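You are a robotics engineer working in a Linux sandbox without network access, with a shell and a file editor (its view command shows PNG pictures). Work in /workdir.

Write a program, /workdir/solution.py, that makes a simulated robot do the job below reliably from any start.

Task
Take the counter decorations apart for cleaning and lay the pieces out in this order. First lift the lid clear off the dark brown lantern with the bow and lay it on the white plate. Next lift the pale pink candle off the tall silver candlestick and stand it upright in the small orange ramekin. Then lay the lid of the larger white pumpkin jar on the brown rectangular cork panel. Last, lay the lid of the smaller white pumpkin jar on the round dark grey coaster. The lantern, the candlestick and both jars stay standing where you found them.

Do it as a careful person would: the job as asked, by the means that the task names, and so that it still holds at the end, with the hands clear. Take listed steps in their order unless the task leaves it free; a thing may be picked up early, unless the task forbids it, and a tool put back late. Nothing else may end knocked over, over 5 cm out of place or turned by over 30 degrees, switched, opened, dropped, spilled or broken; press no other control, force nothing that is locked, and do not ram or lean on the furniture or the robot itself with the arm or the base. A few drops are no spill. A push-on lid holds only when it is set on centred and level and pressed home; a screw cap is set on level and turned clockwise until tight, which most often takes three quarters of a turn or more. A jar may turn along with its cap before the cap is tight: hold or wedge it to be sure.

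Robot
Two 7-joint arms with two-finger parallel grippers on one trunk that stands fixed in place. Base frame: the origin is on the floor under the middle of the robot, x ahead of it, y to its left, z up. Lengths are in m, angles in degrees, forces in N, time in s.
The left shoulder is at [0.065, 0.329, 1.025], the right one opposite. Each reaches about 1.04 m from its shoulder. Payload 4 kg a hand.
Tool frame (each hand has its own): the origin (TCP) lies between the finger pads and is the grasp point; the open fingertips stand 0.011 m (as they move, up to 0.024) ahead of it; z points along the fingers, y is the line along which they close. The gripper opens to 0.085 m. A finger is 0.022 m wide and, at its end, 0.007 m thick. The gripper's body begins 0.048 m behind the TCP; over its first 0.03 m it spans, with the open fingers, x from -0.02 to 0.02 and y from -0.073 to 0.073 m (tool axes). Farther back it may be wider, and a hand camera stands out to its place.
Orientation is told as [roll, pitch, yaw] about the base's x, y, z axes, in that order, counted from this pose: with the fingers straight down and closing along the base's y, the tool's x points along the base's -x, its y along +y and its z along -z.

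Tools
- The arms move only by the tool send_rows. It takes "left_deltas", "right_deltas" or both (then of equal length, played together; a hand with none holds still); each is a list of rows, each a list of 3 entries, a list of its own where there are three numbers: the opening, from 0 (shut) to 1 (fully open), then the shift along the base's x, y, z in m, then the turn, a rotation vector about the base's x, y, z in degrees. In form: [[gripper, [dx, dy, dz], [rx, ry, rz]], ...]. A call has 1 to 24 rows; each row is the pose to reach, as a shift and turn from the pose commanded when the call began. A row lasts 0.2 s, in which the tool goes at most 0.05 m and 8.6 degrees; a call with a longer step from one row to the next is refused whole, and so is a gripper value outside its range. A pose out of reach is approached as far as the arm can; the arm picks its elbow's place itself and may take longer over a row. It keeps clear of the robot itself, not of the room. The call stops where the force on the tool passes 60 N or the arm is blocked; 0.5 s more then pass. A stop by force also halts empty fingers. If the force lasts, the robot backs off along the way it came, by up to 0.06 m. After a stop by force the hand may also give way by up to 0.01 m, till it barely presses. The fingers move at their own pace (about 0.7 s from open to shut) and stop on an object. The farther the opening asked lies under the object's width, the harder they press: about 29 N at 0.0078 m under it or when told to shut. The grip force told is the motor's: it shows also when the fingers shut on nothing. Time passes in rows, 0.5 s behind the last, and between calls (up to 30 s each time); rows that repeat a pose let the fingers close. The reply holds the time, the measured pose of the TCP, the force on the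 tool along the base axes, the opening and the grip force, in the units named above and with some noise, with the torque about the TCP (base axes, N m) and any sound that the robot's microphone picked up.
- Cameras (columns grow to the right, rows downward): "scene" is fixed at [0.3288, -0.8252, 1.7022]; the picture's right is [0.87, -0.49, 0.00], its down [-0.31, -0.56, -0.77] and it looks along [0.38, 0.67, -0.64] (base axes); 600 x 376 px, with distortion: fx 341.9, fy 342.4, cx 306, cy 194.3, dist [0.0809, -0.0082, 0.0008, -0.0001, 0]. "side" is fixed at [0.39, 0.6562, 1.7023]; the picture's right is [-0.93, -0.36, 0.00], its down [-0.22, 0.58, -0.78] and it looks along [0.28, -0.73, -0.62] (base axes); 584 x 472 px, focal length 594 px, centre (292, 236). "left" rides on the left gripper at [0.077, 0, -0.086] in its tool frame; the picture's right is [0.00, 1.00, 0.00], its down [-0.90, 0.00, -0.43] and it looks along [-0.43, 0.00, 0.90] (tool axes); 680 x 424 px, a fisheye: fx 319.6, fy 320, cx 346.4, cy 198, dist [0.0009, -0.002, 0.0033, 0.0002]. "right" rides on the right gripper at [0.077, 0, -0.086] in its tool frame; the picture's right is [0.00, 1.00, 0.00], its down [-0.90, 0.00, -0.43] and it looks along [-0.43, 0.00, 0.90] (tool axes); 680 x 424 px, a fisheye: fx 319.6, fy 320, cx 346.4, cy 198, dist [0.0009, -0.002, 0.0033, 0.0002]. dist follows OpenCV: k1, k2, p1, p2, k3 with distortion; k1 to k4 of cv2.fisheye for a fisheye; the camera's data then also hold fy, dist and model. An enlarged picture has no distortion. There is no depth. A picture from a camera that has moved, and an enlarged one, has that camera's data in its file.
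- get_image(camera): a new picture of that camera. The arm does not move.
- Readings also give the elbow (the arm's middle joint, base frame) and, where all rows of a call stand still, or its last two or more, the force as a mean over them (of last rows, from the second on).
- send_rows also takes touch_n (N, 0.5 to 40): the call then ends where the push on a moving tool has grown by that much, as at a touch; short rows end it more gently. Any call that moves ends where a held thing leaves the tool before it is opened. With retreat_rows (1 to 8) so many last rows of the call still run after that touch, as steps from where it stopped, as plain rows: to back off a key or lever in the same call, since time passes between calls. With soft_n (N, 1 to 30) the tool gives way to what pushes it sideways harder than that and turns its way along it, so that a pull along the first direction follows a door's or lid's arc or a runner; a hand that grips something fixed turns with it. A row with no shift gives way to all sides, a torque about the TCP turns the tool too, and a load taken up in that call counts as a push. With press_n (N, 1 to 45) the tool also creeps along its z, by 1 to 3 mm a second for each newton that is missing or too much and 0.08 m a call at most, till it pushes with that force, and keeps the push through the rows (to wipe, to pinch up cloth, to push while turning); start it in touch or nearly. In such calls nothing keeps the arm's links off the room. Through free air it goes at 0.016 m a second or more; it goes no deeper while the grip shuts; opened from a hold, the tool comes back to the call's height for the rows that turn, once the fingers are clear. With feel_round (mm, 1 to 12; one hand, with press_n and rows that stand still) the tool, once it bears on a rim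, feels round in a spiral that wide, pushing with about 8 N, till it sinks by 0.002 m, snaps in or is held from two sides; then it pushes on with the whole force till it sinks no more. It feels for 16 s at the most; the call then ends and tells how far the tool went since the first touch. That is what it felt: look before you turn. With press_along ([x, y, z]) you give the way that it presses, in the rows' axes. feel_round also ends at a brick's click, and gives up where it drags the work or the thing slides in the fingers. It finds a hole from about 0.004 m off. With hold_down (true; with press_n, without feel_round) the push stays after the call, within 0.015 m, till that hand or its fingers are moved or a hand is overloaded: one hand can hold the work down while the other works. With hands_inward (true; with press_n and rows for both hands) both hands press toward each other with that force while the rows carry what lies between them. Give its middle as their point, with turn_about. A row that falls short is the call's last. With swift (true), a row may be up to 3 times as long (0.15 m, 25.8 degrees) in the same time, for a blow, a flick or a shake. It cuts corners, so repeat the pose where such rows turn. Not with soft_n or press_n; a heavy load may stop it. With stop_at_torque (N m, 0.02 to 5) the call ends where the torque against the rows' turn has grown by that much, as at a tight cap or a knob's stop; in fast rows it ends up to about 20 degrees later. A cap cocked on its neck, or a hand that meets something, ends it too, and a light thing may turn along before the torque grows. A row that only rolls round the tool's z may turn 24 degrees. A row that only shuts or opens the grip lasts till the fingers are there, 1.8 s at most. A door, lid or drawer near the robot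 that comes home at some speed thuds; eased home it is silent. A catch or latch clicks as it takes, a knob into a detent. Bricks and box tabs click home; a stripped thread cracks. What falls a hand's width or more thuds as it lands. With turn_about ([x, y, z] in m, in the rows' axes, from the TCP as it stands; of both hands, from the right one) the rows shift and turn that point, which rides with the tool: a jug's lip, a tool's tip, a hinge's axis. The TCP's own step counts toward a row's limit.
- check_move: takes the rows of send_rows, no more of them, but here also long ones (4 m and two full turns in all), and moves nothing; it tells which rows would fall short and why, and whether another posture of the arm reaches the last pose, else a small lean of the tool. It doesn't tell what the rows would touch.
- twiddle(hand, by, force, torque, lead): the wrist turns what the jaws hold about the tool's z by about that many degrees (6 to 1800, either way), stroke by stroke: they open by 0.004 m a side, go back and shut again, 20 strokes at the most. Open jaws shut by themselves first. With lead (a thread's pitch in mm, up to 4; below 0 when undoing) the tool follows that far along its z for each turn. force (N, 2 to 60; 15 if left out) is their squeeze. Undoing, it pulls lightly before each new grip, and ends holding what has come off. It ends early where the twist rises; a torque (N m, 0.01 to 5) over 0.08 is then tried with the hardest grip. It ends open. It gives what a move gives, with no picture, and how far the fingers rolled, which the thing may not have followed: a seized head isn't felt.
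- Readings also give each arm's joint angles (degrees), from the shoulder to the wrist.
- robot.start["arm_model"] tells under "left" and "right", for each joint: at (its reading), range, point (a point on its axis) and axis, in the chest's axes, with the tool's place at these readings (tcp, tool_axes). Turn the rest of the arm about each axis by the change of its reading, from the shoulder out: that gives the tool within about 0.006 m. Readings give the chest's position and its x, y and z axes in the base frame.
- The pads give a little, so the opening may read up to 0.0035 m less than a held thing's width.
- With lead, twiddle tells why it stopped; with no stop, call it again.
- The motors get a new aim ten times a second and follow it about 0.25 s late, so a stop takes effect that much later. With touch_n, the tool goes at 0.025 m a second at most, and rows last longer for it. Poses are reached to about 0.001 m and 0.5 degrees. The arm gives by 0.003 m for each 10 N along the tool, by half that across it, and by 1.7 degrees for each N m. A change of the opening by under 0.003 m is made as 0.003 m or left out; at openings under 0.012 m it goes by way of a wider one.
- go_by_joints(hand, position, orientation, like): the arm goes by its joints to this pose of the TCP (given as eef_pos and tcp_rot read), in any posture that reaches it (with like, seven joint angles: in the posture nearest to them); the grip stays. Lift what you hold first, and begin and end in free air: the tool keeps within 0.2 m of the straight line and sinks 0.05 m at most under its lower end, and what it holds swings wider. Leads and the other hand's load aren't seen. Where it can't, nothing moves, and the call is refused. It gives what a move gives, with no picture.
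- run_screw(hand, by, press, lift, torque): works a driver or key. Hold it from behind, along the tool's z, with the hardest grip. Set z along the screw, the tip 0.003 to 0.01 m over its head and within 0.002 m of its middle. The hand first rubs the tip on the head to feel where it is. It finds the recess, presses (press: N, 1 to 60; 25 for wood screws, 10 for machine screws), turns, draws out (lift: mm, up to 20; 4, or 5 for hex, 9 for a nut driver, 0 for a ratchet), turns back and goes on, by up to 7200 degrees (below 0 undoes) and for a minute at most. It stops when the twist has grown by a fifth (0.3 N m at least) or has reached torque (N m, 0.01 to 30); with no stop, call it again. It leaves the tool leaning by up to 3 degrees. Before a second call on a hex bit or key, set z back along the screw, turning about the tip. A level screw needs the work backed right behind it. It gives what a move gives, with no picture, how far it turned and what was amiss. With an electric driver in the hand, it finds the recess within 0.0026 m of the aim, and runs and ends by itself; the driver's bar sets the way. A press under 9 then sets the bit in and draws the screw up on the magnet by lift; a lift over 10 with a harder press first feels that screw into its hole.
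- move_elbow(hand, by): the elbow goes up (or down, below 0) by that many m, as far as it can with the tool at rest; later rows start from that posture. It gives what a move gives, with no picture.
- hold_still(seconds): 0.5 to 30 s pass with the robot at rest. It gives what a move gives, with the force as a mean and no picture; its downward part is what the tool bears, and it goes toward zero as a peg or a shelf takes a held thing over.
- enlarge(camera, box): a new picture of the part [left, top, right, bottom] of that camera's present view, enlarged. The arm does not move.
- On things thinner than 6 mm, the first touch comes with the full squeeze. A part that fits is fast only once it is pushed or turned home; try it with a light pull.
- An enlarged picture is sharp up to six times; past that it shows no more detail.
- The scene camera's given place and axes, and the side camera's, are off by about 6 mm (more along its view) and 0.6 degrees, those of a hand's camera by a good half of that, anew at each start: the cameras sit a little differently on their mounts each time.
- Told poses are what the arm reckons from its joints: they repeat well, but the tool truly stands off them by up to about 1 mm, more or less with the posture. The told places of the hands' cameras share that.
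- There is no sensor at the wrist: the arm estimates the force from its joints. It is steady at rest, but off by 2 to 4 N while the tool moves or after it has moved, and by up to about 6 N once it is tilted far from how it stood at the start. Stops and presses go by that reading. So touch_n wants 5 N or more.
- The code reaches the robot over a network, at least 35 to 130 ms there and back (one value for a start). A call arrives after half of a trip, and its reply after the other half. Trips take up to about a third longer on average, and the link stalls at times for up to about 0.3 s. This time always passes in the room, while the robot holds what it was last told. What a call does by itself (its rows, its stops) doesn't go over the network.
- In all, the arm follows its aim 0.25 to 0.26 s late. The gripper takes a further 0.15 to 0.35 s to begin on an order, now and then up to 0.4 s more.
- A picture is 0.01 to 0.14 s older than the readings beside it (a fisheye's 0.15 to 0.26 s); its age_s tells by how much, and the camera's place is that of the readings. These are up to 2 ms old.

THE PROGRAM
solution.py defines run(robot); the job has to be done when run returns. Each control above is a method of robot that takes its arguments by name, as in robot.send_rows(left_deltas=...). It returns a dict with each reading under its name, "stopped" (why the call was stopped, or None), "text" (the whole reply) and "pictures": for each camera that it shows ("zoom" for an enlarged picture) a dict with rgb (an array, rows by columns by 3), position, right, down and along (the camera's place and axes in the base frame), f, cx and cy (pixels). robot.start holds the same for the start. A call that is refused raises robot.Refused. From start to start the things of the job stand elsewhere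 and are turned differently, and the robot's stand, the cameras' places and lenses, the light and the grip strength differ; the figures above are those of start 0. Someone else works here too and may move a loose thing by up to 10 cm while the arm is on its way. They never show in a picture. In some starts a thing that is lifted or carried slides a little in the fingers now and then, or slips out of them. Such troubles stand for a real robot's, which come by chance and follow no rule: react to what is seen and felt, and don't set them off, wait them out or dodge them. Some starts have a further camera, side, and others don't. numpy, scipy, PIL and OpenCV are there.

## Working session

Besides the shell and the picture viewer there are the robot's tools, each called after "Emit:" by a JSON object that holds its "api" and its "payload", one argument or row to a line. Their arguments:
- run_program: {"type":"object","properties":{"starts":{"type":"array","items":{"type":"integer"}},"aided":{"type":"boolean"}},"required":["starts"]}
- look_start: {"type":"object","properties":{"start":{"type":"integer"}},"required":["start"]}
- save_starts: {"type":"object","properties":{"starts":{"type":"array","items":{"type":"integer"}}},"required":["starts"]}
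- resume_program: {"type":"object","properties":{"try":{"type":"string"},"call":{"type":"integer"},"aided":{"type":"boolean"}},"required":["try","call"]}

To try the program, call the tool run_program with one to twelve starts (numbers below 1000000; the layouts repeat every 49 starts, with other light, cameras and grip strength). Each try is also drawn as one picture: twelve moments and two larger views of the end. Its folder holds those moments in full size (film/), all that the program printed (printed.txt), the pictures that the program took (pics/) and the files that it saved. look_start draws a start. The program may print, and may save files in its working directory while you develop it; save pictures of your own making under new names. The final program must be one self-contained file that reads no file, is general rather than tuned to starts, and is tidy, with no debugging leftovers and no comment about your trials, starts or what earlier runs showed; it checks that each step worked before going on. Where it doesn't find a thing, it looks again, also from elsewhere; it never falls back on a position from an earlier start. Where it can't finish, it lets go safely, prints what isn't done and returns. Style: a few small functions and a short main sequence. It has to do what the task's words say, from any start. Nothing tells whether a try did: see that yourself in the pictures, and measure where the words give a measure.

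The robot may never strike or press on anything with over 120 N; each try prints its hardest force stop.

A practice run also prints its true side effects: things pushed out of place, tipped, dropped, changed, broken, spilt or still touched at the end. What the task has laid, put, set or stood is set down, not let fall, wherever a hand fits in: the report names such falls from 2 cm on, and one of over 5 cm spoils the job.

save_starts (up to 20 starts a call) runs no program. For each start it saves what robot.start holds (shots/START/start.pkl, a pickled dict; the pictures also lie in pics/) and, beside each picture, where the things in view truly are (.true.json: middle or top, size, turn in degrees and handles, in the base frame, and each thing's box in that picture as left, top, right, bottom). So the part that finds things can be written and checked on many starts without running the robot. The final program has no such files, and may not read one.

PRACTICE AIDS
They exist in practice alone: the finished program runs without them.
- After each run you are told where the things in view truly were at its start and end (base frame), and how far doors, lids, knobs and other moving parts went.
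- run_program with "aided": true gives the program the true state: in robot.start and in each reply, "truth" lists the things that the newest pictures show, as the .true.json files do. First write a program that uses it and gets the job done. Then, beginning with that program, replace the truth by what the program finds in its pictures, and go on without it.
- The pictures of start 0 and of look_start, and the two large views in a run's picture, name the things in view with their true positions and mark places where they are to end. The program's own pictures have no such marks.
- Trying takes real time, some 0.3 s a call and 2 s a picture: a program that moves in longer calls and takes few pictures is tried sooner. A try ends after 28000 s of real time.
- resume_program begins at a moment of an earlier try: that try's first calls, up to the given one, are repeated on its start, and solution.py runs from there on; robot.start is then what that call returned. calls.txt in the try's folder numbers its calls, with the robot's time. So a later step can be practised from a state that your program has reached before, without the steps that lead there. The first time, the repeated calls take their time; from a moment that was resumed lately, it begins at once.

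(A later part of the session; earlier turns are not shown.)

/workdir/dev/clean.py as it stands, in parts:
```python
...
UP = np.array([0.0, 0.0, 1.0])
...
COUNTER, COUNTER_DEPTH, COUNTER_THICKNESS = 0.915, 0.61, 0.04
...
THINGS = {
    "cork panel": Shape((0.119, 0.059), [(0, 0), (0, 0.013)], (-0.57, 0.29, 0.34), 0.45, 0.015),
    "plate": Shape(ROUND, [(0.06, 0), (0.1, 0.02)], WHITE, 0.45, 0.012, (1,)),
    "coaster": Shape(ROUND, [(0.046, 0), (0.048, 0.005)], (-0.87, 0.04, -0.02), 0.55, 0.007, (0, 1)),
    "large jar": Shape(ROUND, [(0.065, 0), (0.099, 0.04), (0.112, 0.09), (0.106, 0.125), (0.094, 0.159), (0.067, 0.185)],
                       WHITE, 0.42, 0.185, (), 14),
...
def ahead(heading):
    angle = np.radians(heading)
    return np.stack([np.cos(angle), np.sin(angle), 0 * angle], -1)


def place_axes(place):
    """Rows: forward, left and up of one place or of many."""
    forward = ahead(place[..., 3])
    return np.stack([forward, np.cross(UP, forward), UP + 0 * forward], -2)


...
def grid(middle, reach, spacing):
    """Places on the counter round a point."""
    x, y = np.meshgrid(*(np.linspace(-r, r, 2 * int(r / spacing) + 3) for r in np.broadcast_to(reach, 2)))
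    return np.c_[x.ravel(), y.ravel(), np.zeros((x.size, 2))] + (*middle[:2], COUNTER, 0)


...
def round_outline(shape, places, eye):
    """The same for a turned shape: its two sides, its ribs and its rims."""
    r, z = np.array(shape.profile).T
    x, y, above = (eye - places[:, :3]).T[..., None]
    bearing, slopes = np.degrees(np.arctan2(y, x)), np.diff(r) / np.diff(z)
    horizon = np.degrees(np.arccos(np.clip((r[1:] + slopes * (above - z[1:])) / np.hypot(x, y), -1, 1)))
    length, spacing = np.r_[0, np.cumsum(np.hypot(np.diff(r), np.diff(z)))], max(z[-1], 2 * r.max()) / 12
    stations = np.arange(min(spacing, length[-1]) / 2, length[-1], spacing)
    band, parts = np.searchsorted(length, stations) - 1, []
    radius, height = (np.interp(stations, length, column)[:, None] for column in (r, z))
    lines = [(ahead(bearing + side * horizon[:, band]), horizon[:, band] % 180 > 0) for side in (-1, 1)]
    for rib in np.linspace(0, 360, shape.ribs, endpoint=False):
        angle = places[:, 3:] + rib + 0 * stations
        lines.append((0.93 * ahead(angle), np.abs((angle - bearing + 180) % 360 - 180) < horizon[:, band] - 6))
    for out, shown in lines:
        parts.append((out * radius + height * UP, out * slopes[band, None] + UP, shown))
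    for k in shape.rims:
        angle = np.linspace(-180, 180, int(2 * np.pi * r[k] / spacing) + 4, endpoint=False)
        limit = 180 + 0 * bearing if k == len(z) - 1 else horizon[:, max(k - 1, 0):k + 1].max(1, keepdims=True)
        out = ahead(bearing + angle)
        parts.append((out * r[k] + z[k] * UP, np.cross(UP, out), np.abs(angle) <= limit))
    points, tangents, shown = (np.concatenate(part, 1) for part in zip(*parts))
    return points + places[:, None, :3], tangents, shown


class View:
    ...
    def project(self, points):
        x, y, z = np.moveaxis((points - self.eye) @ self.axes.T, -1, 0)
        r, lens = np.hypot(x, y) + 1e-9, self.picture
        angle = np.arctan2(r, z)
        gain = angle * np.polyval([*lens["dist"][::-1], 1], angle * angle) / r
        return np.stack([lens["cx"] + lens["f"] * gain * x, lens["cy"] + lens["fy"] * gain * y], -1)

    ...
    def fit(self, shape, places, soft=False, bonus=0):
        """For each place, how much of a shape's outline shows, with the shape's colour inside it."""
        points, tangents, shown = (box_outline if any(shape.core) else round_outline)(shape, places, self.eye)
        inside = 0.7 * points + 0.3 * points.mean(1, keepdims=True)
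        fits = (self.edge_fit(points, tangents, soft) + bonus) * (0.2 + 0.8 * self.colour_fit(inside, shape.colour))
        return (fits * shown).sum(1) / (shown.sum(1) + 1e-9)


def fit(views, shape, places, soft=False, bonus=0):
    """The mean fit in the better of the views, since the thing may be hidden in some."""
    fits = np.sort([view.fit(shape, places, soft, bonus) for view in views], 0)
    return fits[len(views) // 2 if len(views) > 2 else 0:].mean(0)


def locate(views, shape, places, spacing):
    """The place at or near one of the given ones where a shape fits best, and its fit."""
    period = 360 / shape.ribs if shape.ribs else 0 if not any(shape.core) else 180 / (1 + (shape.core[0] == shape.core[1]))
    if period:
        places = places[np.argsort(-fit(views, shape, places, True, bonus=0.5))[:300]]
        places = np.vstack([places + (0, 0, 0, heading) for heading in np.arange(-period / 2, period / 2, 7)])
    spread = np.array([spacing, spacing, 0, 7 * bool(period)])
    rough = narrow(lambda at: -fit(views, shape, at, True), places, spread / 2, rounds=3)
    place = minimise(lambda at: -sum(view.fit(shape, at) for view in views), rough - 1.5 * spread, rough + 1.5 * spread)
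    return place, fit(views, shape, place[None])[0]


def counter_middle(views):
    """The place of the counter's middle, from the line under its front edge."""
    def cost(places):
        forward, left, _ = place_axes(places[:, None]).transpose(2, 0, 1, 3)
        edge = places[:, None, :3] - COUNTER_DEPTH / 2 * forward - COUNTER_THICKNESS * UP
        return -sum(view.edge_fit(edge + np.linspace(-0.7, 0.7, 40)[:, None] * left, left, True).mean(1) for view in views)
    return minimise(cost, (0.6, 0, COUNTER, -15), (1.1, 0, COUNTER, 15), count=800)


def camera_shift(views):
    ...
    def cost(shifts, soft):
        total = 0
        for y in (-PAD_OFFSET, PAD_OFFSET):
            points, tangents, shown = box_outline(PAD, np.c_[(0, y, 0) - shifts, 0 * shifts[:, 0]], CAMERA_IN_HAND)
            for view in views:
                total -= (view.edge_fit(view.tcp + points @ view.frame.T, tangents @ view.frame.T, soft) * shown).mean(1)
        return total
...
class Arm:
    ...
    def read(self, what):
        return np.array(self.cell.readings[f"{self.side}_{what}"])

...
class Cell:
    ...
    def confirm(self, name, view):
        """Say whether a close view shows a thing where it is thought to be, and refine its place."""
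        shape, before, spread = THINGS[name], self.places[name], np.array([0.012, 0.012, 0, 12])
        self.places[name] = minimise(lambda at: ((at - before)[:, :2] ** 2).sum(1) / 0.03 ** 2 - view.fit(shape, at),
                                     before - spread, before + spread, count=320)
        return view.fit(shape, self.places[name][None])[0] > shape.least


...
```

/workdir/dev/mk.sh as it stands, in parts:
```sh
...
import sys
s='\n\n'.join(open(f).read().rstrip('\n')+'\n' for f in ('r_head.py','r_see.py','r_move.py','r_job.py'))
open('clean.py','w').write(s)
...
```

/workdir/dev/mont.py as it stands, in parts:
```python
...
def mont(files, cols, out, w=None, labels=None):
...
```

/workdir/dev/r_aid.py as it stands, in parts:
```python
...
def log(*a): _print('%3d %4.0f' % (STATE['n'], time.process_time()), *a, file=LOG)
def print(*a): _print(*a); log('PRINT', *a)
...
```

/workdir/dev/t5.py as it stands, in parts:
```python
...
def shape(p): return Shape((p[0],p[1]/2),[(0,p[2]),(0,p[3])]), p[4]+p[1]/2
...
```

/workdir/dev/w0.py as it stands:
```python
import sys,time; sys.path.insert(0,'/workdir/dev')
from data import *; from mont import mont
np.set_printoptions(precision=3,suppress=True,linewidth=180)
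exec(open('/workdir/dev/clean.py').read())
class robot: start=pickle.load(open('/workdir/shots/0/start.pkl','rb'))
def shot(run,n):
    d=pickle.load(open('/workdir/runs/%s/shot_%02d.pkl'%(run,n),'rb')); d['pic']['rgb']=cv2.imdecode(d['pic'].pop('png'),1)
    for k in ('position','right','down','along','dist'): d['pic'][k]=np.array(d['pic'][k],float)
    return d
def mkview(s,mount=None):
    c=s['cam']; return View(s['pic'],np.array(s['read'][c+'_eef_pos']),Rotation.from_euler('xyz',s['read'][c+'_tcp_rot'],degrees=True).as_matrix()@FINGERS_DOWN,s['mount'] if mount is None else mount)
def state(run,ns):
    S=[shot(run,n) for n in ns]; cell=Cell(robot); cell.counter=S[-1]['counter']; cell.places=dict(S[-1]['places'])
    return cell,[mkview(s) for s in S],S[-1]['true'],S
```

View /workdir/dev/m1.png

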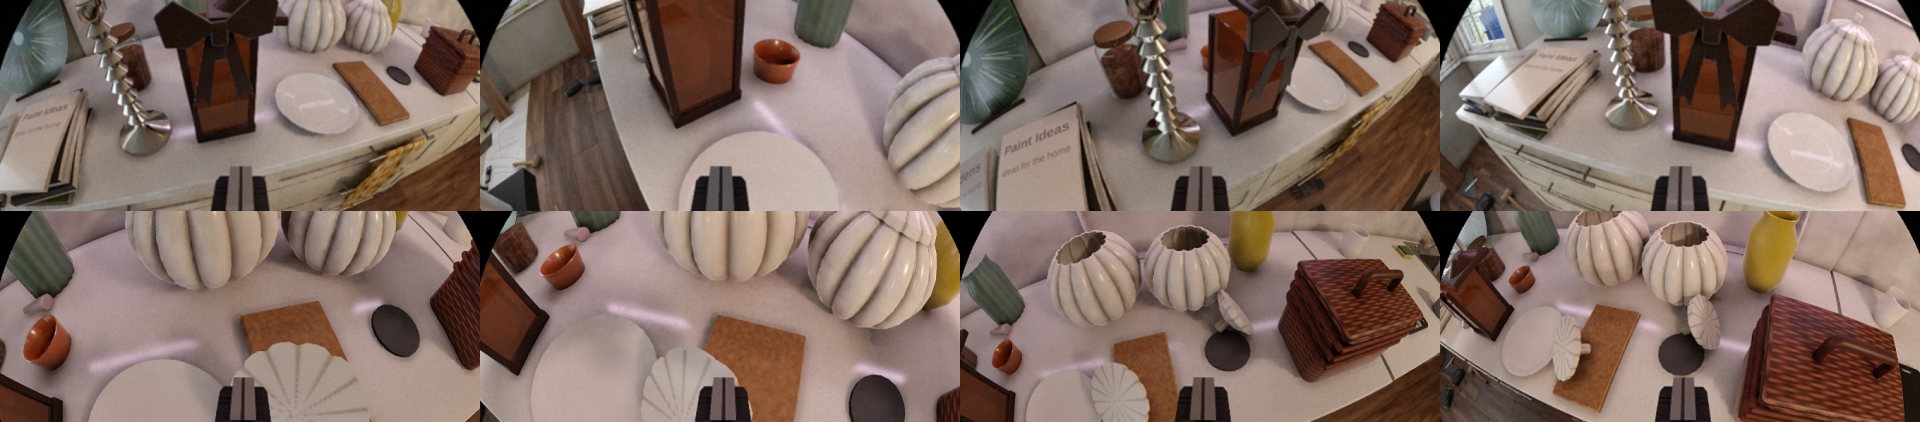

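Emit:
{"api": "run_program", "payload": {
  "starts": [3,6,9,10,11,12,13,14],
  "aided": true
}}

```text
start 3: the program ran to its end; ended at 304 s after 148 calls; force stops 0; side effects: pumpkin jar lid on the floor; pumpkin jar lid was dropped, not set down; lantern lid was dropped, not set down; pumpkin jar lid was dropped, not set down; lantern lid was let fall 23 cm into its place; large pumpkin jar lid was let fall 22 cm into its place; picture: runs/027_start3/film.png
truly, at the start (base frame, m): lantern lid middle [0.62, 0.2, 1.154], turned -90.0 degrees; side plate middle [0.6, -0.02, 0.925], turned -90.0 degrees; mauve cone candle middle [0.62, 0.37, 1.265], turned -90.0 degrees; orange ramekin middle [0.826, 0.132, 0.938], turned 0.0 degrees; large pumpkin jar lid middle [0.88, -0.13, 1.131], turned -90.0 degrees; blistered cork panel middle [0.62, -0.21, 0.922], turned 0.0 degrees; small pumpkin jar lid middle [0.85, -0.345, 1.111], turned -90.0 degrees; slate coaster middle [0.569, -0.355, 0.918], turned -169.0 degrees; silver candlestick middle [0.62, 0.37, 1.065], turned -90.0 degrees; brown candle lantern middle [0.612, 0.2, 1.057], turned -90.0 degrees; sewing basket lid middle [0.629, -0.64, 1.094], turned to -0.0 degrees (shut 0.0, open 100.0); home catalogue middle [0.618, 0.643, 0.991], turned -96.0 degrees; home catalogue middle [0.619, 0.624, 0.952], turned -86.0 degrees; home catalogue middle [0.63, 0.633, 0.979], turned -90.0 degrees; home catalogue middle [0.632, 0.626, 0.967], turned -89.0 degrees; wicker sewing basket middle [0.63, -0.64, 0.997], turned -90.0 degrees
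truly, at the end (base frame, m): lantern lid middle [0.719, 0.045, 0.938], turned 105.0 degrees; side plate middle [0.6, -0.02, 0.925], turned -90.0 degrees; mauve cone candle middle [0.621, 0.368, 1.265], turned -98.0 degrees; orange ramekin middle [0.826, 0.132, 0.938], turned 0.0 degrees; large pumpkin jar lid middle [0.657, -0.188, 0.961], turned -96.0 degrees; blistered cork panel middle [0.62, -0.21, 0.922], turned 0.0 degrees; small pumpkin jar lid middle [-0.538, -0.305, 0.028], turned -176.0 degrees; slate coaster middle [0.569, -0.355, 0.918], turned -169.0 degrees; silver candlestick middle [0.62, 0.37, 1.065], turned -90.0 degrees; brown candle lantern middle [0.612, 0.201, 1.057], turned -89.0 degrees
truly, parts that move: sewing basket lid turns from 0 (shut) to 100 (open) degrees: -0 at the start, -0 to -0 on the way, -0 at the end; baking cabinet top drawer slides from 0 (shut) to 420 (open) mm: 0 at the start, 0 to 0 on the way, 0 at the end

start 6: the program ran to its end; ended at 306 s after 145 calls; force stops 0; side effects: pumpkin jar lid was dropped, not set down; lantern lid was dropped, not set down; pumpkin jar lid was dropped, not set down; lantern lid was let fall 21 cm into its place; large pumpkin jar lid was let fall 20 cm into its place; picture: runs/027_start6/film.png
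truly, at the start (base frame, m): lantern lid middle [0.62, 0.2, 1.154], turned -90.0 degrees; side plate middle [0.556, 0.01, 0.925], turned -1.0 degrees; mauve cone candle middle [0.62, 0.37, 1.265], turned -90.0 degrees; orange ramekin middle [0.954, 0.066, 0.938], turned 34.0 degrees; large pumpkin jar lid middle [0.88, -0.13, 1.131], turned -90.0 degrees; blistered cork panel middle [0.587, -0.182, 0.922], turned 2.0 degrees; small pumpkin jar lid middle [0.85, -0.345, 1.111], turned -90.0 degrees; slate coaster middle [0.66, -0.373, 0.918], turned 141.0 degrees; silver candlestick middle [0.62, 0.37, 1.065], turned -90.0 degrees; brown candle lantern middle [0.612, 0.2, 1.057], turned -90.0 degrees; sewing basket lid middle [0.629, -0.64, 1.094], turned to -0.0 degrees (shut 0.0, open 100.0); home catalogue middle [0.618, 0.643, 0.991], turned -96.0 degrees; home catalogue middle [0.619, 0.624, 0.952], turned -86.0 degrees; home catalogue middle [0.63, 0.633, 0.979], turned -90.0 degrees; home catalogue middle [0.632, 0.626, 0.967], turned -89.0 degrees; wicker sewing basket middle [0.63, -0.64, 0.997], turned -90.0 degrees
truly, at the end (base frame, m): lantern lid middle [0.583, 0.005, 0.951], turned -95.0 degrees; side plate middle [0.556, 0.01, 0.925], turned -2.0 degrees; mauve cone candle middle [0.624, 0.371, 1.265], turned -92.0 degrees; orange ramekin middle [0.954, 0.066, 0.938], turned 34.0 degrees; large pumpkin jar lid middle [0.514, -0.104, 0.967], turned -137.0 degrees; blistered cork panel middle [0.586, -0.182, 0.922], turned 3.0 degrees; small pumpkin jar lid middle [0.702, -0.406, 0.951], turned -90.0 degrees; slate coaster middle [0.647, -0.371, 0.918], turned 135.0 degrees; silver candlestick middle [0.62, 0.37, 1.065], turned -90.0 degrees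; brown candle lantern middle [0.612, 0.2, 1.057], turned -90.0 degrees
truly, parts that move: sewing basket lid turns from 0 (shut) to 100 (open) degrees: -0 at the start, -0 to -0 on the way, -0 at the end; baking cabinet top drawer slides from 0 (shut) to 420 (open) mm: 0 at the start, 0 to 0 on the way, 0 at the end; china cupboard right door turns from 0 (shut) to 100 (open) degrees: 0 at the start, 0 to 0 on the way, 0 at the end

start 9: the program ran to its end; ended at 304 s after 148 calls; force stops 0; side effects: stick candle tipped; pumpkin jar lid was dropped, not set down; pumpkin jar lid was dropped, not set down; lantern lid was dropped, not set down; stick candle was dropped, not set down; lantern lid was let fall 20 cm into its place; picture: runs/027_start9/film.png
truly, at the start (base frame, m): lantern lid middle [0.67, 0.25, 1.154], turned -90.0 degrees; side plate middle [0.65, 0.03, 0.925], turned -90.0 degrees; mauve cone candle middle [0.67, 0.42, 1.265], turned -90.0 degrees; orange ramekin middle [0.958, 0.117, 0.938], turned -71.0 degrees; large pumpkin jar lid middle [0.93, -0.08, 1.131], turned -90.0 degrees; blistered cork panel middle [0.67, -0.16, 0.922], turned 0.0 degrees; small pumpkin jar lid middle [0.9, -0.295, 1.111], turned -90.0 degrees; slate coaster middle [0.637, -0.386, 0.918], turned -178.0 degrees; brown candle lantern middle [0.662, 0.25, 1.057], turned -90.0 degrees; silver candlestick middle [0.67, 0.42, 1.065], turned -90.0 degrees; sewing basket lid middle [0.679, -0.59, 1.094], turned to -0.0 degrees (shut 0.0, open 100.0); wicker sewing basket middle [0.68, -0.59, 0.997], turned -90.0 degrees
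truly, at the end (base frame, m): lantern lid middle [0.65, 0.012, 0.951], turned -88.0 degrees; side plate middle [0.65, 0.031, 0.925], turned -90.0 degrees; mauve cone candle middle [0.762, 0.391, 0.928], turned -40.0 degrees; orange ramekin middle [0.958, 0.117, 0.938], turned -71.0 degrees; large pumpkin jar lid middle [0.695, -0.164, 0.961], turned -99.0 degrees; blistered cork panel middle [0.67, -0.16, 0.922], turned 0.0 degrees; small pumpkin jar lid middle [0.699, -0.329, 0.95], turned -108.0 degrees; slate coaster middle [0.636, -0.387, 0.918], turned -179.0 degrees
truly, parts that move: sewing basket lid turns from 0 (shut) to 100 (open) degrees: -0 at the start, -0 to -0 on the way, -0 at the end; baking cabinet top drawer slides from 0 (shut) to 420 (open) mm: 0 at the start, 0 to 0 on the way, 0 at the end; china cupboard right door turns from 0 (shut) to 100 (open) degrees: 0 at the start, 0 to 0 on the way, 0 at the end

start 10: the program ran to its end; ended at 309 s after 148 calls; force stops 0; side effects: pumpkin jar lid on the floor; lantern lid was dropped, not set down; pumpkin jar lid was dropped, not set down; pumpkin jar lid was dropped, not set down; lantern lid was let fall 16 cm into its place; large pumpkin jar lid was let fall 23 cm into its place; picture: runs/027_start10/film.png
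truly, at the start (base frame, m): lantern lid middle [0.62, 0.2, 1.154], turned -90.0 degrees; side plate middle [0.555, -0.046, 0.925], turned 92.0 degrees; mauve cone candle middle [0.62, 0.37, 1.265], turned -90.0 degrees; orange ramekin middle [0.836, 0.167, 0.938], turned -97.0 degrees; large pumpkin jar lid middle [0.88, -0.13, 1.131], turned -90.0 degrees; blistered cork panel middle [0.579, -0.24, 0.922], turned 178.0 degrees; small pumpkin jar lid middle [0.85, -0.345, 1.111], turned -90.0 degrees; slate coaster middle [0.675, -0.388, 0.918], turned -48.0 degrees; silver candlestick middle [0.62, 0.37, 1.065], turned -90.0 degrees; brown candle lantern middle [0.612, 0.2, 1.057], turned -90.0 degrees; sewing basket lid middle [0.629, -0.64, 1.094], turned to -0.0 degrees (shut 0.0, open 100.0); home catalogue middle [0.618, 0.643, 0.991], turned -96.0 degrees; home catalogue middle [0.619, 0.624, 0.952], turned -86.0 degrees; home catalogue middle [0.63, 0.633, 0.979], turned -90.0 degrees; home catalogue middle [0.632, 0.626, 0.967], turned -89.0 degrees; wicker sewing basket middle [0.63, -0.64, 0.997], turned -90.0 degrees
truly, at the end (base frame, m): lantern lid middle [0.576, -0.044, 0.951], turned -90.0 degrees; side plate middle [0.555, -0.046, 0.925], turned 92.0 degrees; mauve cone candle middle [0.621, 0.369, 1.265], turned -105.0 degrees; orange ramekin middle [0.836, 0.167, 0.938], turned -97.0 degrees; large pumpkin jar lid middle [0.738, -0.223, 0.955], turned -74.0 degrees; blistered cork panel middle [0.579, -0.24, 0.922], turned 178.0 degrees; small pumpkin jar lid middle [0.164, -0.36, 0.036], turned 5.0 degrees; slate coaster middle [0.674, -0.389, 0.918], turned -49.0 degrees; silver candlestick middle [0.62, 0.37, 1.065], turned -90.0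 degrees; brown candle lantern middle [0.612, 0.2, 1.057], turned -90.0 degrees
truly, parts that move: sewing basket lid turns from 0 (shut) to 100 (open) degrees: -0 at the start, -0 to -0 on the way, -0 at the end; baking cabinet top drawer slides from 0 (shut) to 420 (open) mm: 0 at the start, 0 to 0 on the way, 0 at the end

start 11: the program ran to its end; ended at 299 s after 147 calls; force stops 0; side effects: stick candle tipped; stick candle was dropped, not set down; lantern lid was dropped, not set down; pumpkin jar lid was dropped, not set down; lantern lid was let fall 17 cm into its place; picture: runs/027_start11/film.png
truly, at the start (base frame, m): lantern lid middle [0.62, 0.2, 1.154], turned -90.0 degrees; side plate middle [0.573, 0.003, 0.925], turned -177.0 degrees; mauve cone candle middle [0.62, 0.37, 1.265], turned -90.0 degrees; orange ramekin middle [0.772, 0.221, 0.938], turned 104.0 degrees; large pumpkin jar lid middle [0.88, -0.13, 1.131], turned -90.0 degrees; blistered cork panel middle [0.62, -0.21, 0.922], turned 0.0 degrees; small pumpkin jar lid middle [0.85, -0.345, 1.111], turned -90.0 degrees; slate coaster middle [0.657, -0.414, 0.918], turned -104.0 degrees; silver candlestick middle [0.62, 0.37, 1.065], turned -90.0 degrees; brown candle lantern middle [0.612, 0.2, 1.057], turned -90.0 degrees; sewing basket lid middle [0.629, -0.64, 1.094], turned to -0.0 degrees (shut 0.0, open 100.0); home catalogue middle [0.618, 0.643, 0.991], turned -96.0 degrees; home catalogue middle [0.619, 0.624, 0.952], turned -86.0 degrees; home catalogue middle [0.63, 0.633, 0.979], turned -90.0 degrees; home catalogue middle [0.632, 0.626, 0.967], turned -89.0 degrees; wicker sewing basket middle [0.63, -0.64, 0.997], turned -90.0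 degrees
truly, at the end (base frame, m): lantern lid middle [0.562, -0.003, 0.952], turned -91.0 degrees; side plate middle [0.573, 0.003, 0.925], turned -177.0 degrees; mauve cone candle middle [0.743, 0.33, 0.928], turned -21.0 degrees; orange ramekin middle [0.772, 0.221, 0.938], turned 104.0 degrees; large pumpkin jar lid middle [0.879, -0.128, 1.131], turned -89.0 degrees; blistered cork panel middle [0.62, -0.21, 0.922], turned 0.0 degrees; small pumpkin jar lid middle [0.681, -0.383, 0.953], turned -106.0 degrees; slate coaster middle [0.656, -0.415, 0.918], turned -104.0 degrees; silver candlestick middle [0.62, 0.37, 1.065], turned -90.0 degrees; brown candle lantern middle [0.612, 0.2, 1.057], turned -90.0 degrees
truly, parts that move: sewing basket lid turns from 0 (shut) to 100 (open) degrees: -0 at the start, -0 to -0 on the way, -0 at the end; china cupboard right door turns from 0 (shut) to 100 (open) degrees: 0 at the start, 0 to 0 on the way, 0 at the end; baking cabinet top drawer slides from 0 (shut) to 420 (open) mm: 0 at the start, 0 to 0 on the way, 0 at the end

start 12: the program ran to its end; ended at 294 s after 148 calls; force stops 0; side effects: pumpkin jar lid was dropped, not set down; lantern lid was dropped, not set down; lantern lid was let fall 16 cm into its place; large pumpkin jar lid was let fall 22 cm into its place; picture: runs/027_start12/film.png
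truly, at the start (base frame, m): lantern lid middle [0.62, 0.2, 1.154], turned -90.0 degrees; side plate middle [0.609, -0.005, 0.925], turned 94.0 degrees; mauve cone candle middle [0.62, 0.37, 1.265], turned -90.0 degrees; orange ramekin middle [0.769, 0.276, 0.938], turned 75.0 degrees; large pumpkin jar lid middle [0.88, -0.13, 1.131], turned -90.0 degrees; blistered cork panel middle [0.571, -0.215, 0.922], turned 12.0 degrees; small pumpkin jar lid middle [0.85, -0.345, 1.111], turned -90.0 degrees; slate coaster middle [0.614, -0.394, 0.918], turned 14.0 degrees; silver candlestick middle [0.62, 0.37, 1.065], turned -90.0 degrees; brown candle lantern middle [0.612, 0.2, 1.057], turned -90.0 degrees; sewing basket lid middle [0.629, -0.64, 1.094], turned to -0.0 degrees (shut 0.0, open 100.0); home catalogue middle [0.618, 0.643, 0.991], turned -96.0 degrees; home catalogue middle [0.619, 0.624, 0.952], turned -86.0 degrees; home catalogue middle [0.63, 0.633, 0.979], turned -90.0 degrees; home catalogue middle [0.632, 0.626, 0.967], turned -89.0 degrees; wicker sewing basket middle [0.63, -0.64, 0.997], turned -90.0 degrees
truly, at the end (base frame, m): lantern lid middle [0.603, -0.014, 0.952], turned -90.0 degrees; side plate middle [0.609, -0.005, 0.925], turned 94.0 degrees; mauve cone candle middle [0.621, 0.369, 1.265], turned -99.0 degrees; orange ramekin middle [0.769, 0.276, 0.938], turned 75.0 degrees; large pumpkin jar lid middle [0.582, -0.172, 0.956], turned -5.0 degrees; blistered cork panel middle [0.571, -0.215, 0.922], turned 12.0 degrees; small pumpkin jar lid middle [0.85, -0.342, 1.111], turned -89.0 degrees; slate coaster middle [0.614, -0.394, 0.918], turned 14.0 degrees; silver candlestick middle [0.62, 0.37, 1.065], turned -90.0 degrees
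truly, parts that move: sewing basket lid turns from 0 (shut) to 100 (open) degrees: -0 at the start, -0 to -0 on the way, -0 at the end; baking cabinet top drawer slides from 0 (shut) to 420 (open) mm: 0 at the start, 0 to 0 on the way, 0 at the end

start 13: the program ran to its end; ended at 292 s after 144 calls; force stops 0; side effects: pumpkin jar lid was dropped, not set down; lantern lid was dropped, not set down; lantern lid was let fall 28 cm into its place; large pumpkin jar lid was let fall 21 cm into its place; picture: runs/027_start13/film.png
truly, at the start (base frame, m): lantern lid middle [0.67, 0.2, 1.154], turned -90.0 degrees; side plate middle [0.605, -0.011, 0.925], turned -175.0 degrees; mauve cone candle middle [0.67, 0.37, 1.265], turned -90.0 degrees; orange ramekin middle [0.824, 0.219, 0.938], turned 22.0 degrees; large pumpkin jar lid middle [0.93, -0.13, 1.131], turned -90.0 degrees; blistered cork panel middle [0.67, -0.21, 0.922], turned 0.0 degrees; small pumpkin jar lid middle [0.9, -0.345, 1.111], turned -90.0 degrees; slate coaster middle [0.709, -0.357, 0.918], turned 96.0 degrees; silver candlestick middle [0.67, 0.37, 1.065], turned -90.0 degrees; brown candle lantern middle [0.662, 0.2, 1.057], turned -90.0 degrees; sewing basket lid middle [0.679, -0.64, 1.094], turned to -0.0 degrees (shut 0.0, open 100.0); home catalogue middle [0.668, 0.643, 0.991], turned -96.0 degrees; home catalogue middle [0.669, 0.624, 0.952], turned -86.0 degrees
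truly, at the end (base frame, m): lantern lid middle [0.603, 0.029, 0.952], turned -86.0 degrees; side plate middle [0.605, -0.011, 0.925], turned -175.0 degrees; mauve cone candle middle [0.672, 0.37, 1.265], turned -99.0 degrees; orange ramekin middle [0.824, 0.219, 0.938], turned 22.0 degrees; large pumpkin jar lid middle [0.715, -0.187, 0.961], turned -104.0 degrees; blistered cork panel middle [0.67, -0.21, 0.922], turned 0.0 degrees; small pumpkin jar lid middle [0.898, -0.359, 1.111], turned -86.0 degrees; slate coaster middle [0.709, -0.357, 0.918], turned 96.0 degrees
truly, parts that move: sewing basket lid turns from 0 (shut) to 100 (open) degrees: -0 at the start, -0 to -0 on the way, -0 at the end; baking cabinet top drawer slides from 0 (shut) to 420 (open) mm: 0 at the start, 0 to 0 on the way, 0 at the end

start 14: the program ran to its end; ended at 302 s after 148 calls; force stops 0; side effects: lantern lid on the floor; lantern lid was dropped, not set down; pumpkin jar lid was dropped, not set down; pumpkin jar lid was dropped, not set down; picture: runs/027_start14/film.png
truly, at the start (base frame, m): lantern lid middle [0.67, 0.2, 1.154], turned -90.0 degrees; side plate middle [0.611, -0.017, 0.925], turned 174.0 degrees; mauve cone candle middle [0.67, 0.37, 1.265], turned -90.0 degrees; orange ramekin middle [0.832, 0.142, 0.938], turned -17.0 degrees; large pumpkin jar lid middle [0.93, -0.13, 1.131], turned -90.0 degrees; blistered cork panel middle [0.614, -0.228, 0.922], turned 8.0 degrees; small pumpkin jar lid middle [0.9, -0.345, 1.111], turned -90.0 degrees; slate coaster middle [0.692, -0.431, 0.918], turned 112.0 degrees; silver candlestick middle [0.67, 0.37, 1.065], turned -90.0 degrees; brown candle lantern middle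 [0.662, 0.2, 1.057], turned -90.0 degrees; sewing basket lid middle [0.679, -0.64, 1.094], turned to -0.0 degrees (shut 0.0, open 100.0); home catalogue middle [0.668, 0.643, 0.991], turned -96.0 degrees; home catalogue middle [0.669, 0.624, 0.952], turned -86.0 degrees
truly, at the end (base frame, m): lantern lid middle [-0.195, 1.209, 0.028], turned 73.0 degrees; side plate middle [0.612, -0.017, 0.925], turned 175.0 degrees; mauve cone candle middle [0.671, 0.372, 1.265], turned -96.0 degrees; orange ramekin middle [0.832, 0.142, 0.938], turned -17.0 degrees; large pumpkin jar lid middle [0.606, -0.271, 0.954], turned 94.0 degrees; blistered cork panel middle [0.614, -0.228, 0.922], turned 8.0 degrees; small pumpkin jar lid middle [0.708, -0.43, 0.949], turned 7.0 degrees; slate coaster middle [0.691, -0.429, 0.918], turned 111.0 degrees
truly, parts that move: sewing basket lid turns from 0 (shut) to 100 (open) degrees: -0 at the start, -0 to -0 on the way, -0 at the end; baking cabinet top drawer slides from 0 (shut) to 420 (open) mm: 0 at the start, 0 to 0 on the way, 0 at the end
```

```bash
cd /workdir/dev; cat > w4.py <<'E'
import re,glob,numpy as np
rows=[]
for f in sorted(glob.glob('/workdir/runs/02[67]*/log.txt')):
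    L=open(f).read().split('\n')
    for i,l in enumerate(L):
        if 'TROUBLE' in l: print(f,l)
        m=re.search(r'DROP (.*?) (lift|carry) \[(.*)\]',l)
        if m: kind=m[2]; at=[float(x) for x in m[3].split()]
        m=re.search(r'FELL (.*?) (\[\d+, \d+\]) .* (\{.*\})',l)
        if m:
            t=eval(m[3]); q=re.search(r'(ok|NO) q (\S+) err (.*)',L[i+1])
            rows.append('%-11s %-12s %-5s from %.2f %5.2f %.2f -> %5.2f %5.2f %.3f tilt %3d  %s %s %s'%(m[1],f.split('/')[3],kind,*at[:3],*t['centre'],t['tilt'],*q.groups()))
print('\n'.join(sorted(rows)))
E
python3 w4.py
```

```text
/workdir/runs/027_start11/log.txt  82   35 TROUBLE the large lid does not sit well in the fingers
/workdir/runs/027_start12/log.txt 108   43 TROUBLE the small lid does not sit well in the fingers
/workdir/runs/027_start13/log.txt 108   40 TROUBLE the right arm fell short: stopped in row 10 (right hand): the held thing left the tool; the commanded pose is now the measured one
/workdir/runs/027_start6/log.txt  56   33 TROUBLE the candle does not sit well in the fingers
candle      026_start2   carry from 0.72  0.32 1.31 ->  0.95  0.31 0.928 tilt  95  NO 0.24 [-426.6  125.8   16. ]
candle      027_start10  lift  from 0.62  0.37 1.32 ->  0.62  0.37 1.265 tilt   0  NO 0.16 [ 137.2  -12.1 -300. ]
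candle      027_start11  carry from 0.71  0.27 1.28 ->  0.74  0.33 0.928 tilt  95  NO 0.24 [67.  12.2 15. ]
candle      027_start12  lift  from 0.62  0.37 1.32 ->  0.62  0.37 1.265 tilt   0  NO 0.20 [ -16.9 -252.  -300. ]
candle      027_start13  lift  from 0.67  0.37 1.31 ->  0.67  0.37 1.265 tilt   0  NO 0.14 [ 135.9  -32.2 -300. ]
candle      027_start14  lift  from 0.67  0.37 1.31 ->  0.67  0.37 1.265 tilt   0  NO 0.16 [ 138.   -35.2 -300. ]
candle      027_start3   lift  from 0.62  0.37 1.32 ->  0.62  0.37 1.265 tilt   0  NO 0.17 [ -16.3 -248.6 -300. ]
candle      027_start6   carry from 0.60 -0.01 1.21 ->  0.62  0.37 1.265 tilt   0  NO 0.17 [ 120.6  -37.7 -300. ]
candle      027_start9   carry from 0.70  0.34 1.33 ->  0.76  0.39 0.928 tilt  95  NO 0.20 [93.4  2.6 15. ]
lantern lid 026_start2   carry from 0.70  0.20 1.23 ->  0.70  0.19 1.155 tilt   3  NO 0.17 [   9.1  165.9 -214. ]
lantern lid 027_start10  carry from 0.58 -0.04 1.15 ->  0.58 -0.04 0.951 tilt   7  ok 0.51 [2.3 0.6 6. ]
lantern lid 027_start11  carry from 0.55  0.01 1.16 ->  0.56 -0.00 0.952 tilt   6  ok 0.50 [-3.2 -1.4  6. ]
lantern lid 027_start12  carry from 0.60 -0.02 1.15 ->  0.60 -0.01 0.952 tilt   6  ok 0.48 [-1.7 -2.8  6. ]
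lantern lid 027_start13  carry from 0.58  0.04 1.28 ->  0.60  0.03 0.952 tilt   9  ok 0.50 [1.9 3.2 6. ]
lantern lid 027_start14  carry from 0.52  0.10 1.32 -> -0.20  1.21 0.028 tilt   0  NO 0.14 [  765.5 -1011.9   910. ]
lantern lid 027_start3   carry from 0.67  0.09 1.23 ->  0.72  0.04 0.938 tilt 178  ok 0.25 [ 7.3 -2.   2. ]
lantern lid 027_start6   carry from 0.60 -0.01 1.21 ->  0.58  0.00 0.952 tilt   7  ok 0.50 [ 1.6 -0.5  6. ]
lantern lid 027_start9   carry from 0.63 -0.00 1.19 ->  0.65  0.01 0.951 tilt   7  ok 0.47 [ 1.3 -2.7  6. ]
large lid   026_start2   carry from 0.79 -0.11 1.22 ->  0.65 -0.13 0.957 tilt 137  NO 0.10 [ 40.6 221.4  41. ]
large lid   027_start10  carry from 0.70 -0.20 1.21 ->  0.74 -0.22 0.955 tilt   8  ok 0.32 [-5.7  2.9  3. ]
large lid   027_start11  carry from 0.71  0.27 1.28 ->  0.88 -0.13 1.131 tilt   0  ok 0.20 [-52.5  -2.2   0. ]
large lid   027_start12  carry from 0.74 -0.15 1.21 ->  0.58 -0.17 0.956 tilt 125  NO 0.13 [ 118.3 -150.3   39. ]
large lid   027_start13  carry from 0.72 -0.18 1.20 ->  0.71 -0.19 0.961 tilt   0  ok 0.55 [-1.  -0.7  0. ]
large lid   027_start14  carry from 0.80 -0.17 1.21 ->  0.61 -0.27 0.954 tilt 127  NO 0.11 [213.3  27.4  41. ]
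large lid   027_start3   carry from 0.65 -0.19 1.21 ->  0.66 -0.19 0.961 tilt   0  ok 0.52 [-1.7  0.3  0. ]
large lid   027_start6   carry from 0.79 -0.14 1.21 ->  0.51 -0.10 0.967 tilt   6  NO 0.15 [238.6 -35.5 171. ]
large lid   027_start9   carry from 0.69 -0.15 1.19 ->  0.69 -0.16 0.961 tilt   0  ok 0.52 [-1.8 -0.2  0. ]
small lid   026_start2   carry from 0.82 -0.32 1.20 ->  0.77 -0.35 0.948 tilt 125  NO 0.19 [246.3  47.2  49. ]
small lid   027_start10  carry from 0.75 -0.39 1.20 ->  0.16 -0.36 0.036 tilt   0  NO 0.13 [ 595.2   -0.9 1075. ]
small lid   027_start11  carry from 0.68 -0.36 1.21 ->  0.68 -0.38 0.953 tilt   0  ok 0.42 [-1.2 -0.4  0. ]
small lid   027_start12  carry from 0.74 -0.15 1.21 ->  0.85 -0.34 1.111 tilt   0  NO 0.17 [-38.9  -0.8   0. ]
small lid   027_start13  carry from 0.72 -0.18 1.20 ->  0.90 -0.36 1.111 tilt   0  ok 0.33 [ 0.2 -0.3  0. ]
small lid   027_start14  carry from 0.82 -0.35 1.20 ->  0.71 -0.43 0.949 tilt 123  ok 0.20 [324.4  88.9  42. ]
small lid   027_start3   carry from 0.72 -0.36 1.20 -> -0.54 -0.30 0.028 tilt 130  NO 0.12 [1327.4   75.3  967. ]
small lid   027_start6   carry from 0.70 -0.38 1.20 ->  0.70 -0.41 0.951 tilt   6  ok 0.37 [-5.7  4.4  9. ]
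small lid   027_start9   carry from 0.69 -0.32 1.17 ->  0.70 -0.33 0.950 tilt   4  ok 0.38 [-1.9 -1.1  1. ]
```

```bash
cd /workdir/dev; grep -h -B3 'TROUBLE.*sit well' ../runs/027_start{11,12,6}/log.txt | grep HOLD | tr -s ' ' | cut -c1-110; mkdir -p v1; cp r_*.py clean.py v1/; python3 - <<'E'
s=open('r_head.py').read()
s=s.replace('''    forward = ahead(place[..., 3])
    return np.stack([forward, np.cross(UP, forward), UP + 0 * forward], -2)
''','''    forward, lean = ahead(place[..., 3]), np.radians(place[..., 4:5])
    up = forward * np.sin(lean) + UP * np.cos(lean)
    return np.stack([forward * np.cos(lean) - UP * np.sin(lean), np.cross(UP, forward), up], -2)
''')
s=s.replace('np.zeros((x.size, 2))] + (*middle[:2], COUNTER, 0)','np.zeros((x.size, 3))] + (*middle[:2], COUNTER, 0, 0)')
open('r_head.py','w').write(s)
s=open('r_see.py').read()
s=s.replace('''    r, z = np.array(shape.profile).T
    x, y, above = (eye - places[:, :3]).T[..., None]
''','''    (r, z), axes = np.array(shape.profile).T, place_axes(places)
    x, y, above = (axes @ (eye - places[:, :3])[..., None]).transpose(1, 0, 2)
''')
s=s.replace('''        angle = places[:, 3:] + rib + 0 * stations
        lines.append((0.93 * ahead(angle), np.abs((angle - bearing + 180) % 360 - 180) < horizon[:, band] - 6))
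''','''        facing = np.abs((rib - bearing + 180) % 360 - 180) < horizon[:, band] - 6
        lines.append((0.93 * ahead(rib + 0 * facing), facing))
''')
s=s.replace('''        limit = 180 + 0 * bearing if k == len(z) - 1 else horizon[:, max(k - 1, 0):k + 1].max(1, keepdims=True)
''','''        end_faces_eye = (above > z[k]) * (k == len(z) - 1) + (above < z[k]) * (k == 0)
        limit = np.maximum(horizon[:, max(k - 1, 0):k + 1].max(1, keepdims=True), 180 * end_faces_eye)
''')
s=s.replace('return points + places[:, None, :3], tangents, shown','return points @ axes + places[:, None, :3], tangents @ axes, shown')
s=s.replace('''    if period:
''','''    period = 360 if places[0, 4] else period
    if period:
''').replace('(0, 0, 0, heading) for','(0, 0, 0, heading, 0) for').replace('7 * bool(period)])','7 * bool(period), 0])')
s=s.replace('(0.6, 0, COUNTER, -15), (1.1, 0, COUNTER, 15)','(0.6, 0, COUNTER, -15, 0), (1.1, 0, COUNTER, 15, 0)').replace('np.c_[(0, y, 0) - shifts, 0 * shifts[:, 0]]','np.c_[(0, y, 0) - shifts, 0 * shifts[:, :2]]')
open('r_see.py','w').write(s)
s=open('r_job.py').read()
s=s.replace('[0.012, 0.012, 0, 12]','[0.012, 0.012, 0, 12, 0]')
open('r_job.py','w').write(s)
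s=open('w0.py').read()
s=s.replace("cell.counter=S[-1]['counter']; cell.places=dict(S[-1]['places'])","five=lambda p:np.r_[p,0][:5]; cell.counter=five(S[-1]['counter']); cell.places={k:five(p) for k,p in S[-1]['places'].items()}")
s+='''
def draw(v,shape,p,im=None,col=(0,255,0),z=3,half=60):
    c=v.project((p[:3]+.03*place_axes(p)[2])[None,None])[0,0]; x,y=int(c[0]),int(c[1])
    x=min(max(x,0),679); y=min(max(y,0),423)
    im=cv2.copyMakeBorder(v.picture['rgb'][:,:,::-1],half,half,half,half,0)[y:y+2*half,x:x+2*half]; im=cv2.resize(im,None,fx=z,fy=z,interpolation=cv2.INTER_CUBIC)
    P,_,sh=(box_outline if any(shape.core) else round_outline)(shape,p[None],v.eye)
    for u in v.project(P)[sh]: cv2.circle(im,tuple(int(k) for k in (u-(x,y)+half+.5)*z),1,col,-1)
    return im
'''
open('w0.py','w').write(s)
E
./mk.sh r_aid.py; cat > w5.py <<'E'
exec(open('w0.py').read())
import re
CASES=[]
for f in sorted(glob.glob('/workdir/runs/02[67]*/log.txt')):
    L=open(f).read(); run=f.split('/')[3]; last=eval(re.findall(r'find plate (\[.*?\])',L)[-1])
    for name,ns,t in re.findall(r'FELL (.*?) (\[\d+, \d+\]) .* (\{.*\})',L):
        t=eval(t)
        if t['centre'][2]>.5: CASES.append((run,name,eval(ns),last,t))
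CASES.append(('025_start53','small lid',[36,37],[30,31,32,33,34,35],dict(centre=[.656,-.494,.944],tilt=130,yaw=-50)))
E
cat > w6.py <<'E'
exec(open('w5.py').read())
ims=[]
for run,name,ns,last,t in CASES:
    if t['tilt']<60 or name=='lantern lid': continue
    cell,V,T,S=state(run,ns+last); sh=THINGS[name]
    if name!='candle': sh=sh._replace(ribs=0,profile=sh.profile+[(0.011,0.061)],rims=(0,1,3))
    h=.05 if name=='candle' else .0305
    P=np.array([[*t['centre'],hd,t['tilt']] for hd in np.arange(-180,180,3.)]); P[:,:3]-=h*place_axes(P)[:,2]
    F=np.array([v.fit(sh,P) for v in V]); k=F.sum(0).argmax(); p=P[k]
    print(run,name,p,'yaw',t['yaw'],F[:,k].round(2))
    o=np.argsort(-F[:,k])[:3]; ims+=[draw(V[i],sh,p,z=2,half=70) for i in o]
mont(ims,6,'m1.png')
E
python3 w6.py
```

```text
 82 35 HOLD large lid [-0.0238 -0.0018 0.0165] tilt 6.0 w 0.022 0.0236 tcp [ 0.8726 -0.1313 1.206 -2.7635 69.9
108 43 HOLD small lid [-0.0239 -0.0003 0.0169] tilt 6.0 w 0.0221 0.0237 tcp [ 0.844 -0.344 1.1857 -1.0005 66.5
 56 33 HOLD candle [-0.04 0.0011 0.0127] tilt 2.0 w 0.0205 0.0249 tcp [ 0.6199 0.371 1.3309 40.3221 76.5013]
026_start2 candle [ 0.93   0.265  0.932 66.    95.   ] yaw 171.0 [ 0.11  0.03  0.18  0.22 -0.01  0.14  0.04  0.12]
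026_start2 large lid [  0.637  -0.116   0.979 -45.    137.   ] yaw -46.0 [0.19 0.07 0.54 0.55 0.39 0.61 0.3  0.62]
026_start2 small lid [  0.777  -0.376   0.965  99.    125.   ] yaw -153.0 [0.45 0.49 0.18 0.17 0.2  0.39 0.38 0.37]
027_start11 candle [ 0.718  0.287  0.932 60.    95.   ] yaw -21.0 [-0.03  0.33  0.3   0.02  0.01 -0.    0.02  0.07]
027_start12 large lid [  0.586  -0.147   0.973 -99.    125.   ] yaw -5.0 [0.2  0.28 0.45 0.4  0.36 0.42 0.3  0.3 ]
027_start14 large lid [  0.602  -0.295   0.972  81.    127.   ] yaw 94.0 [0.4  0.01 0.29 0.25 0.32 0.55 0.53 0.55]
027_start14 small lid [  0.732  -0.439   0.966 159.    123.   ] yaw 7.0 [0.28 0.36 0.3  0.17 0.29 0.25 0.26 0.28]
027_start9 candle [ 0.723  0.36   0.932 39.    95.   ] yaw -40.0 [ 0.16  0.36  0.39  0.09  0.09 -0.   -0.01  0.05]
025_start53 small lid [  0.679  -0.5     0.964 165.    130.   ] yaw -50 [0.14 0.22 0.21 0.18 0.22 0.2  0.13 0.13]
```

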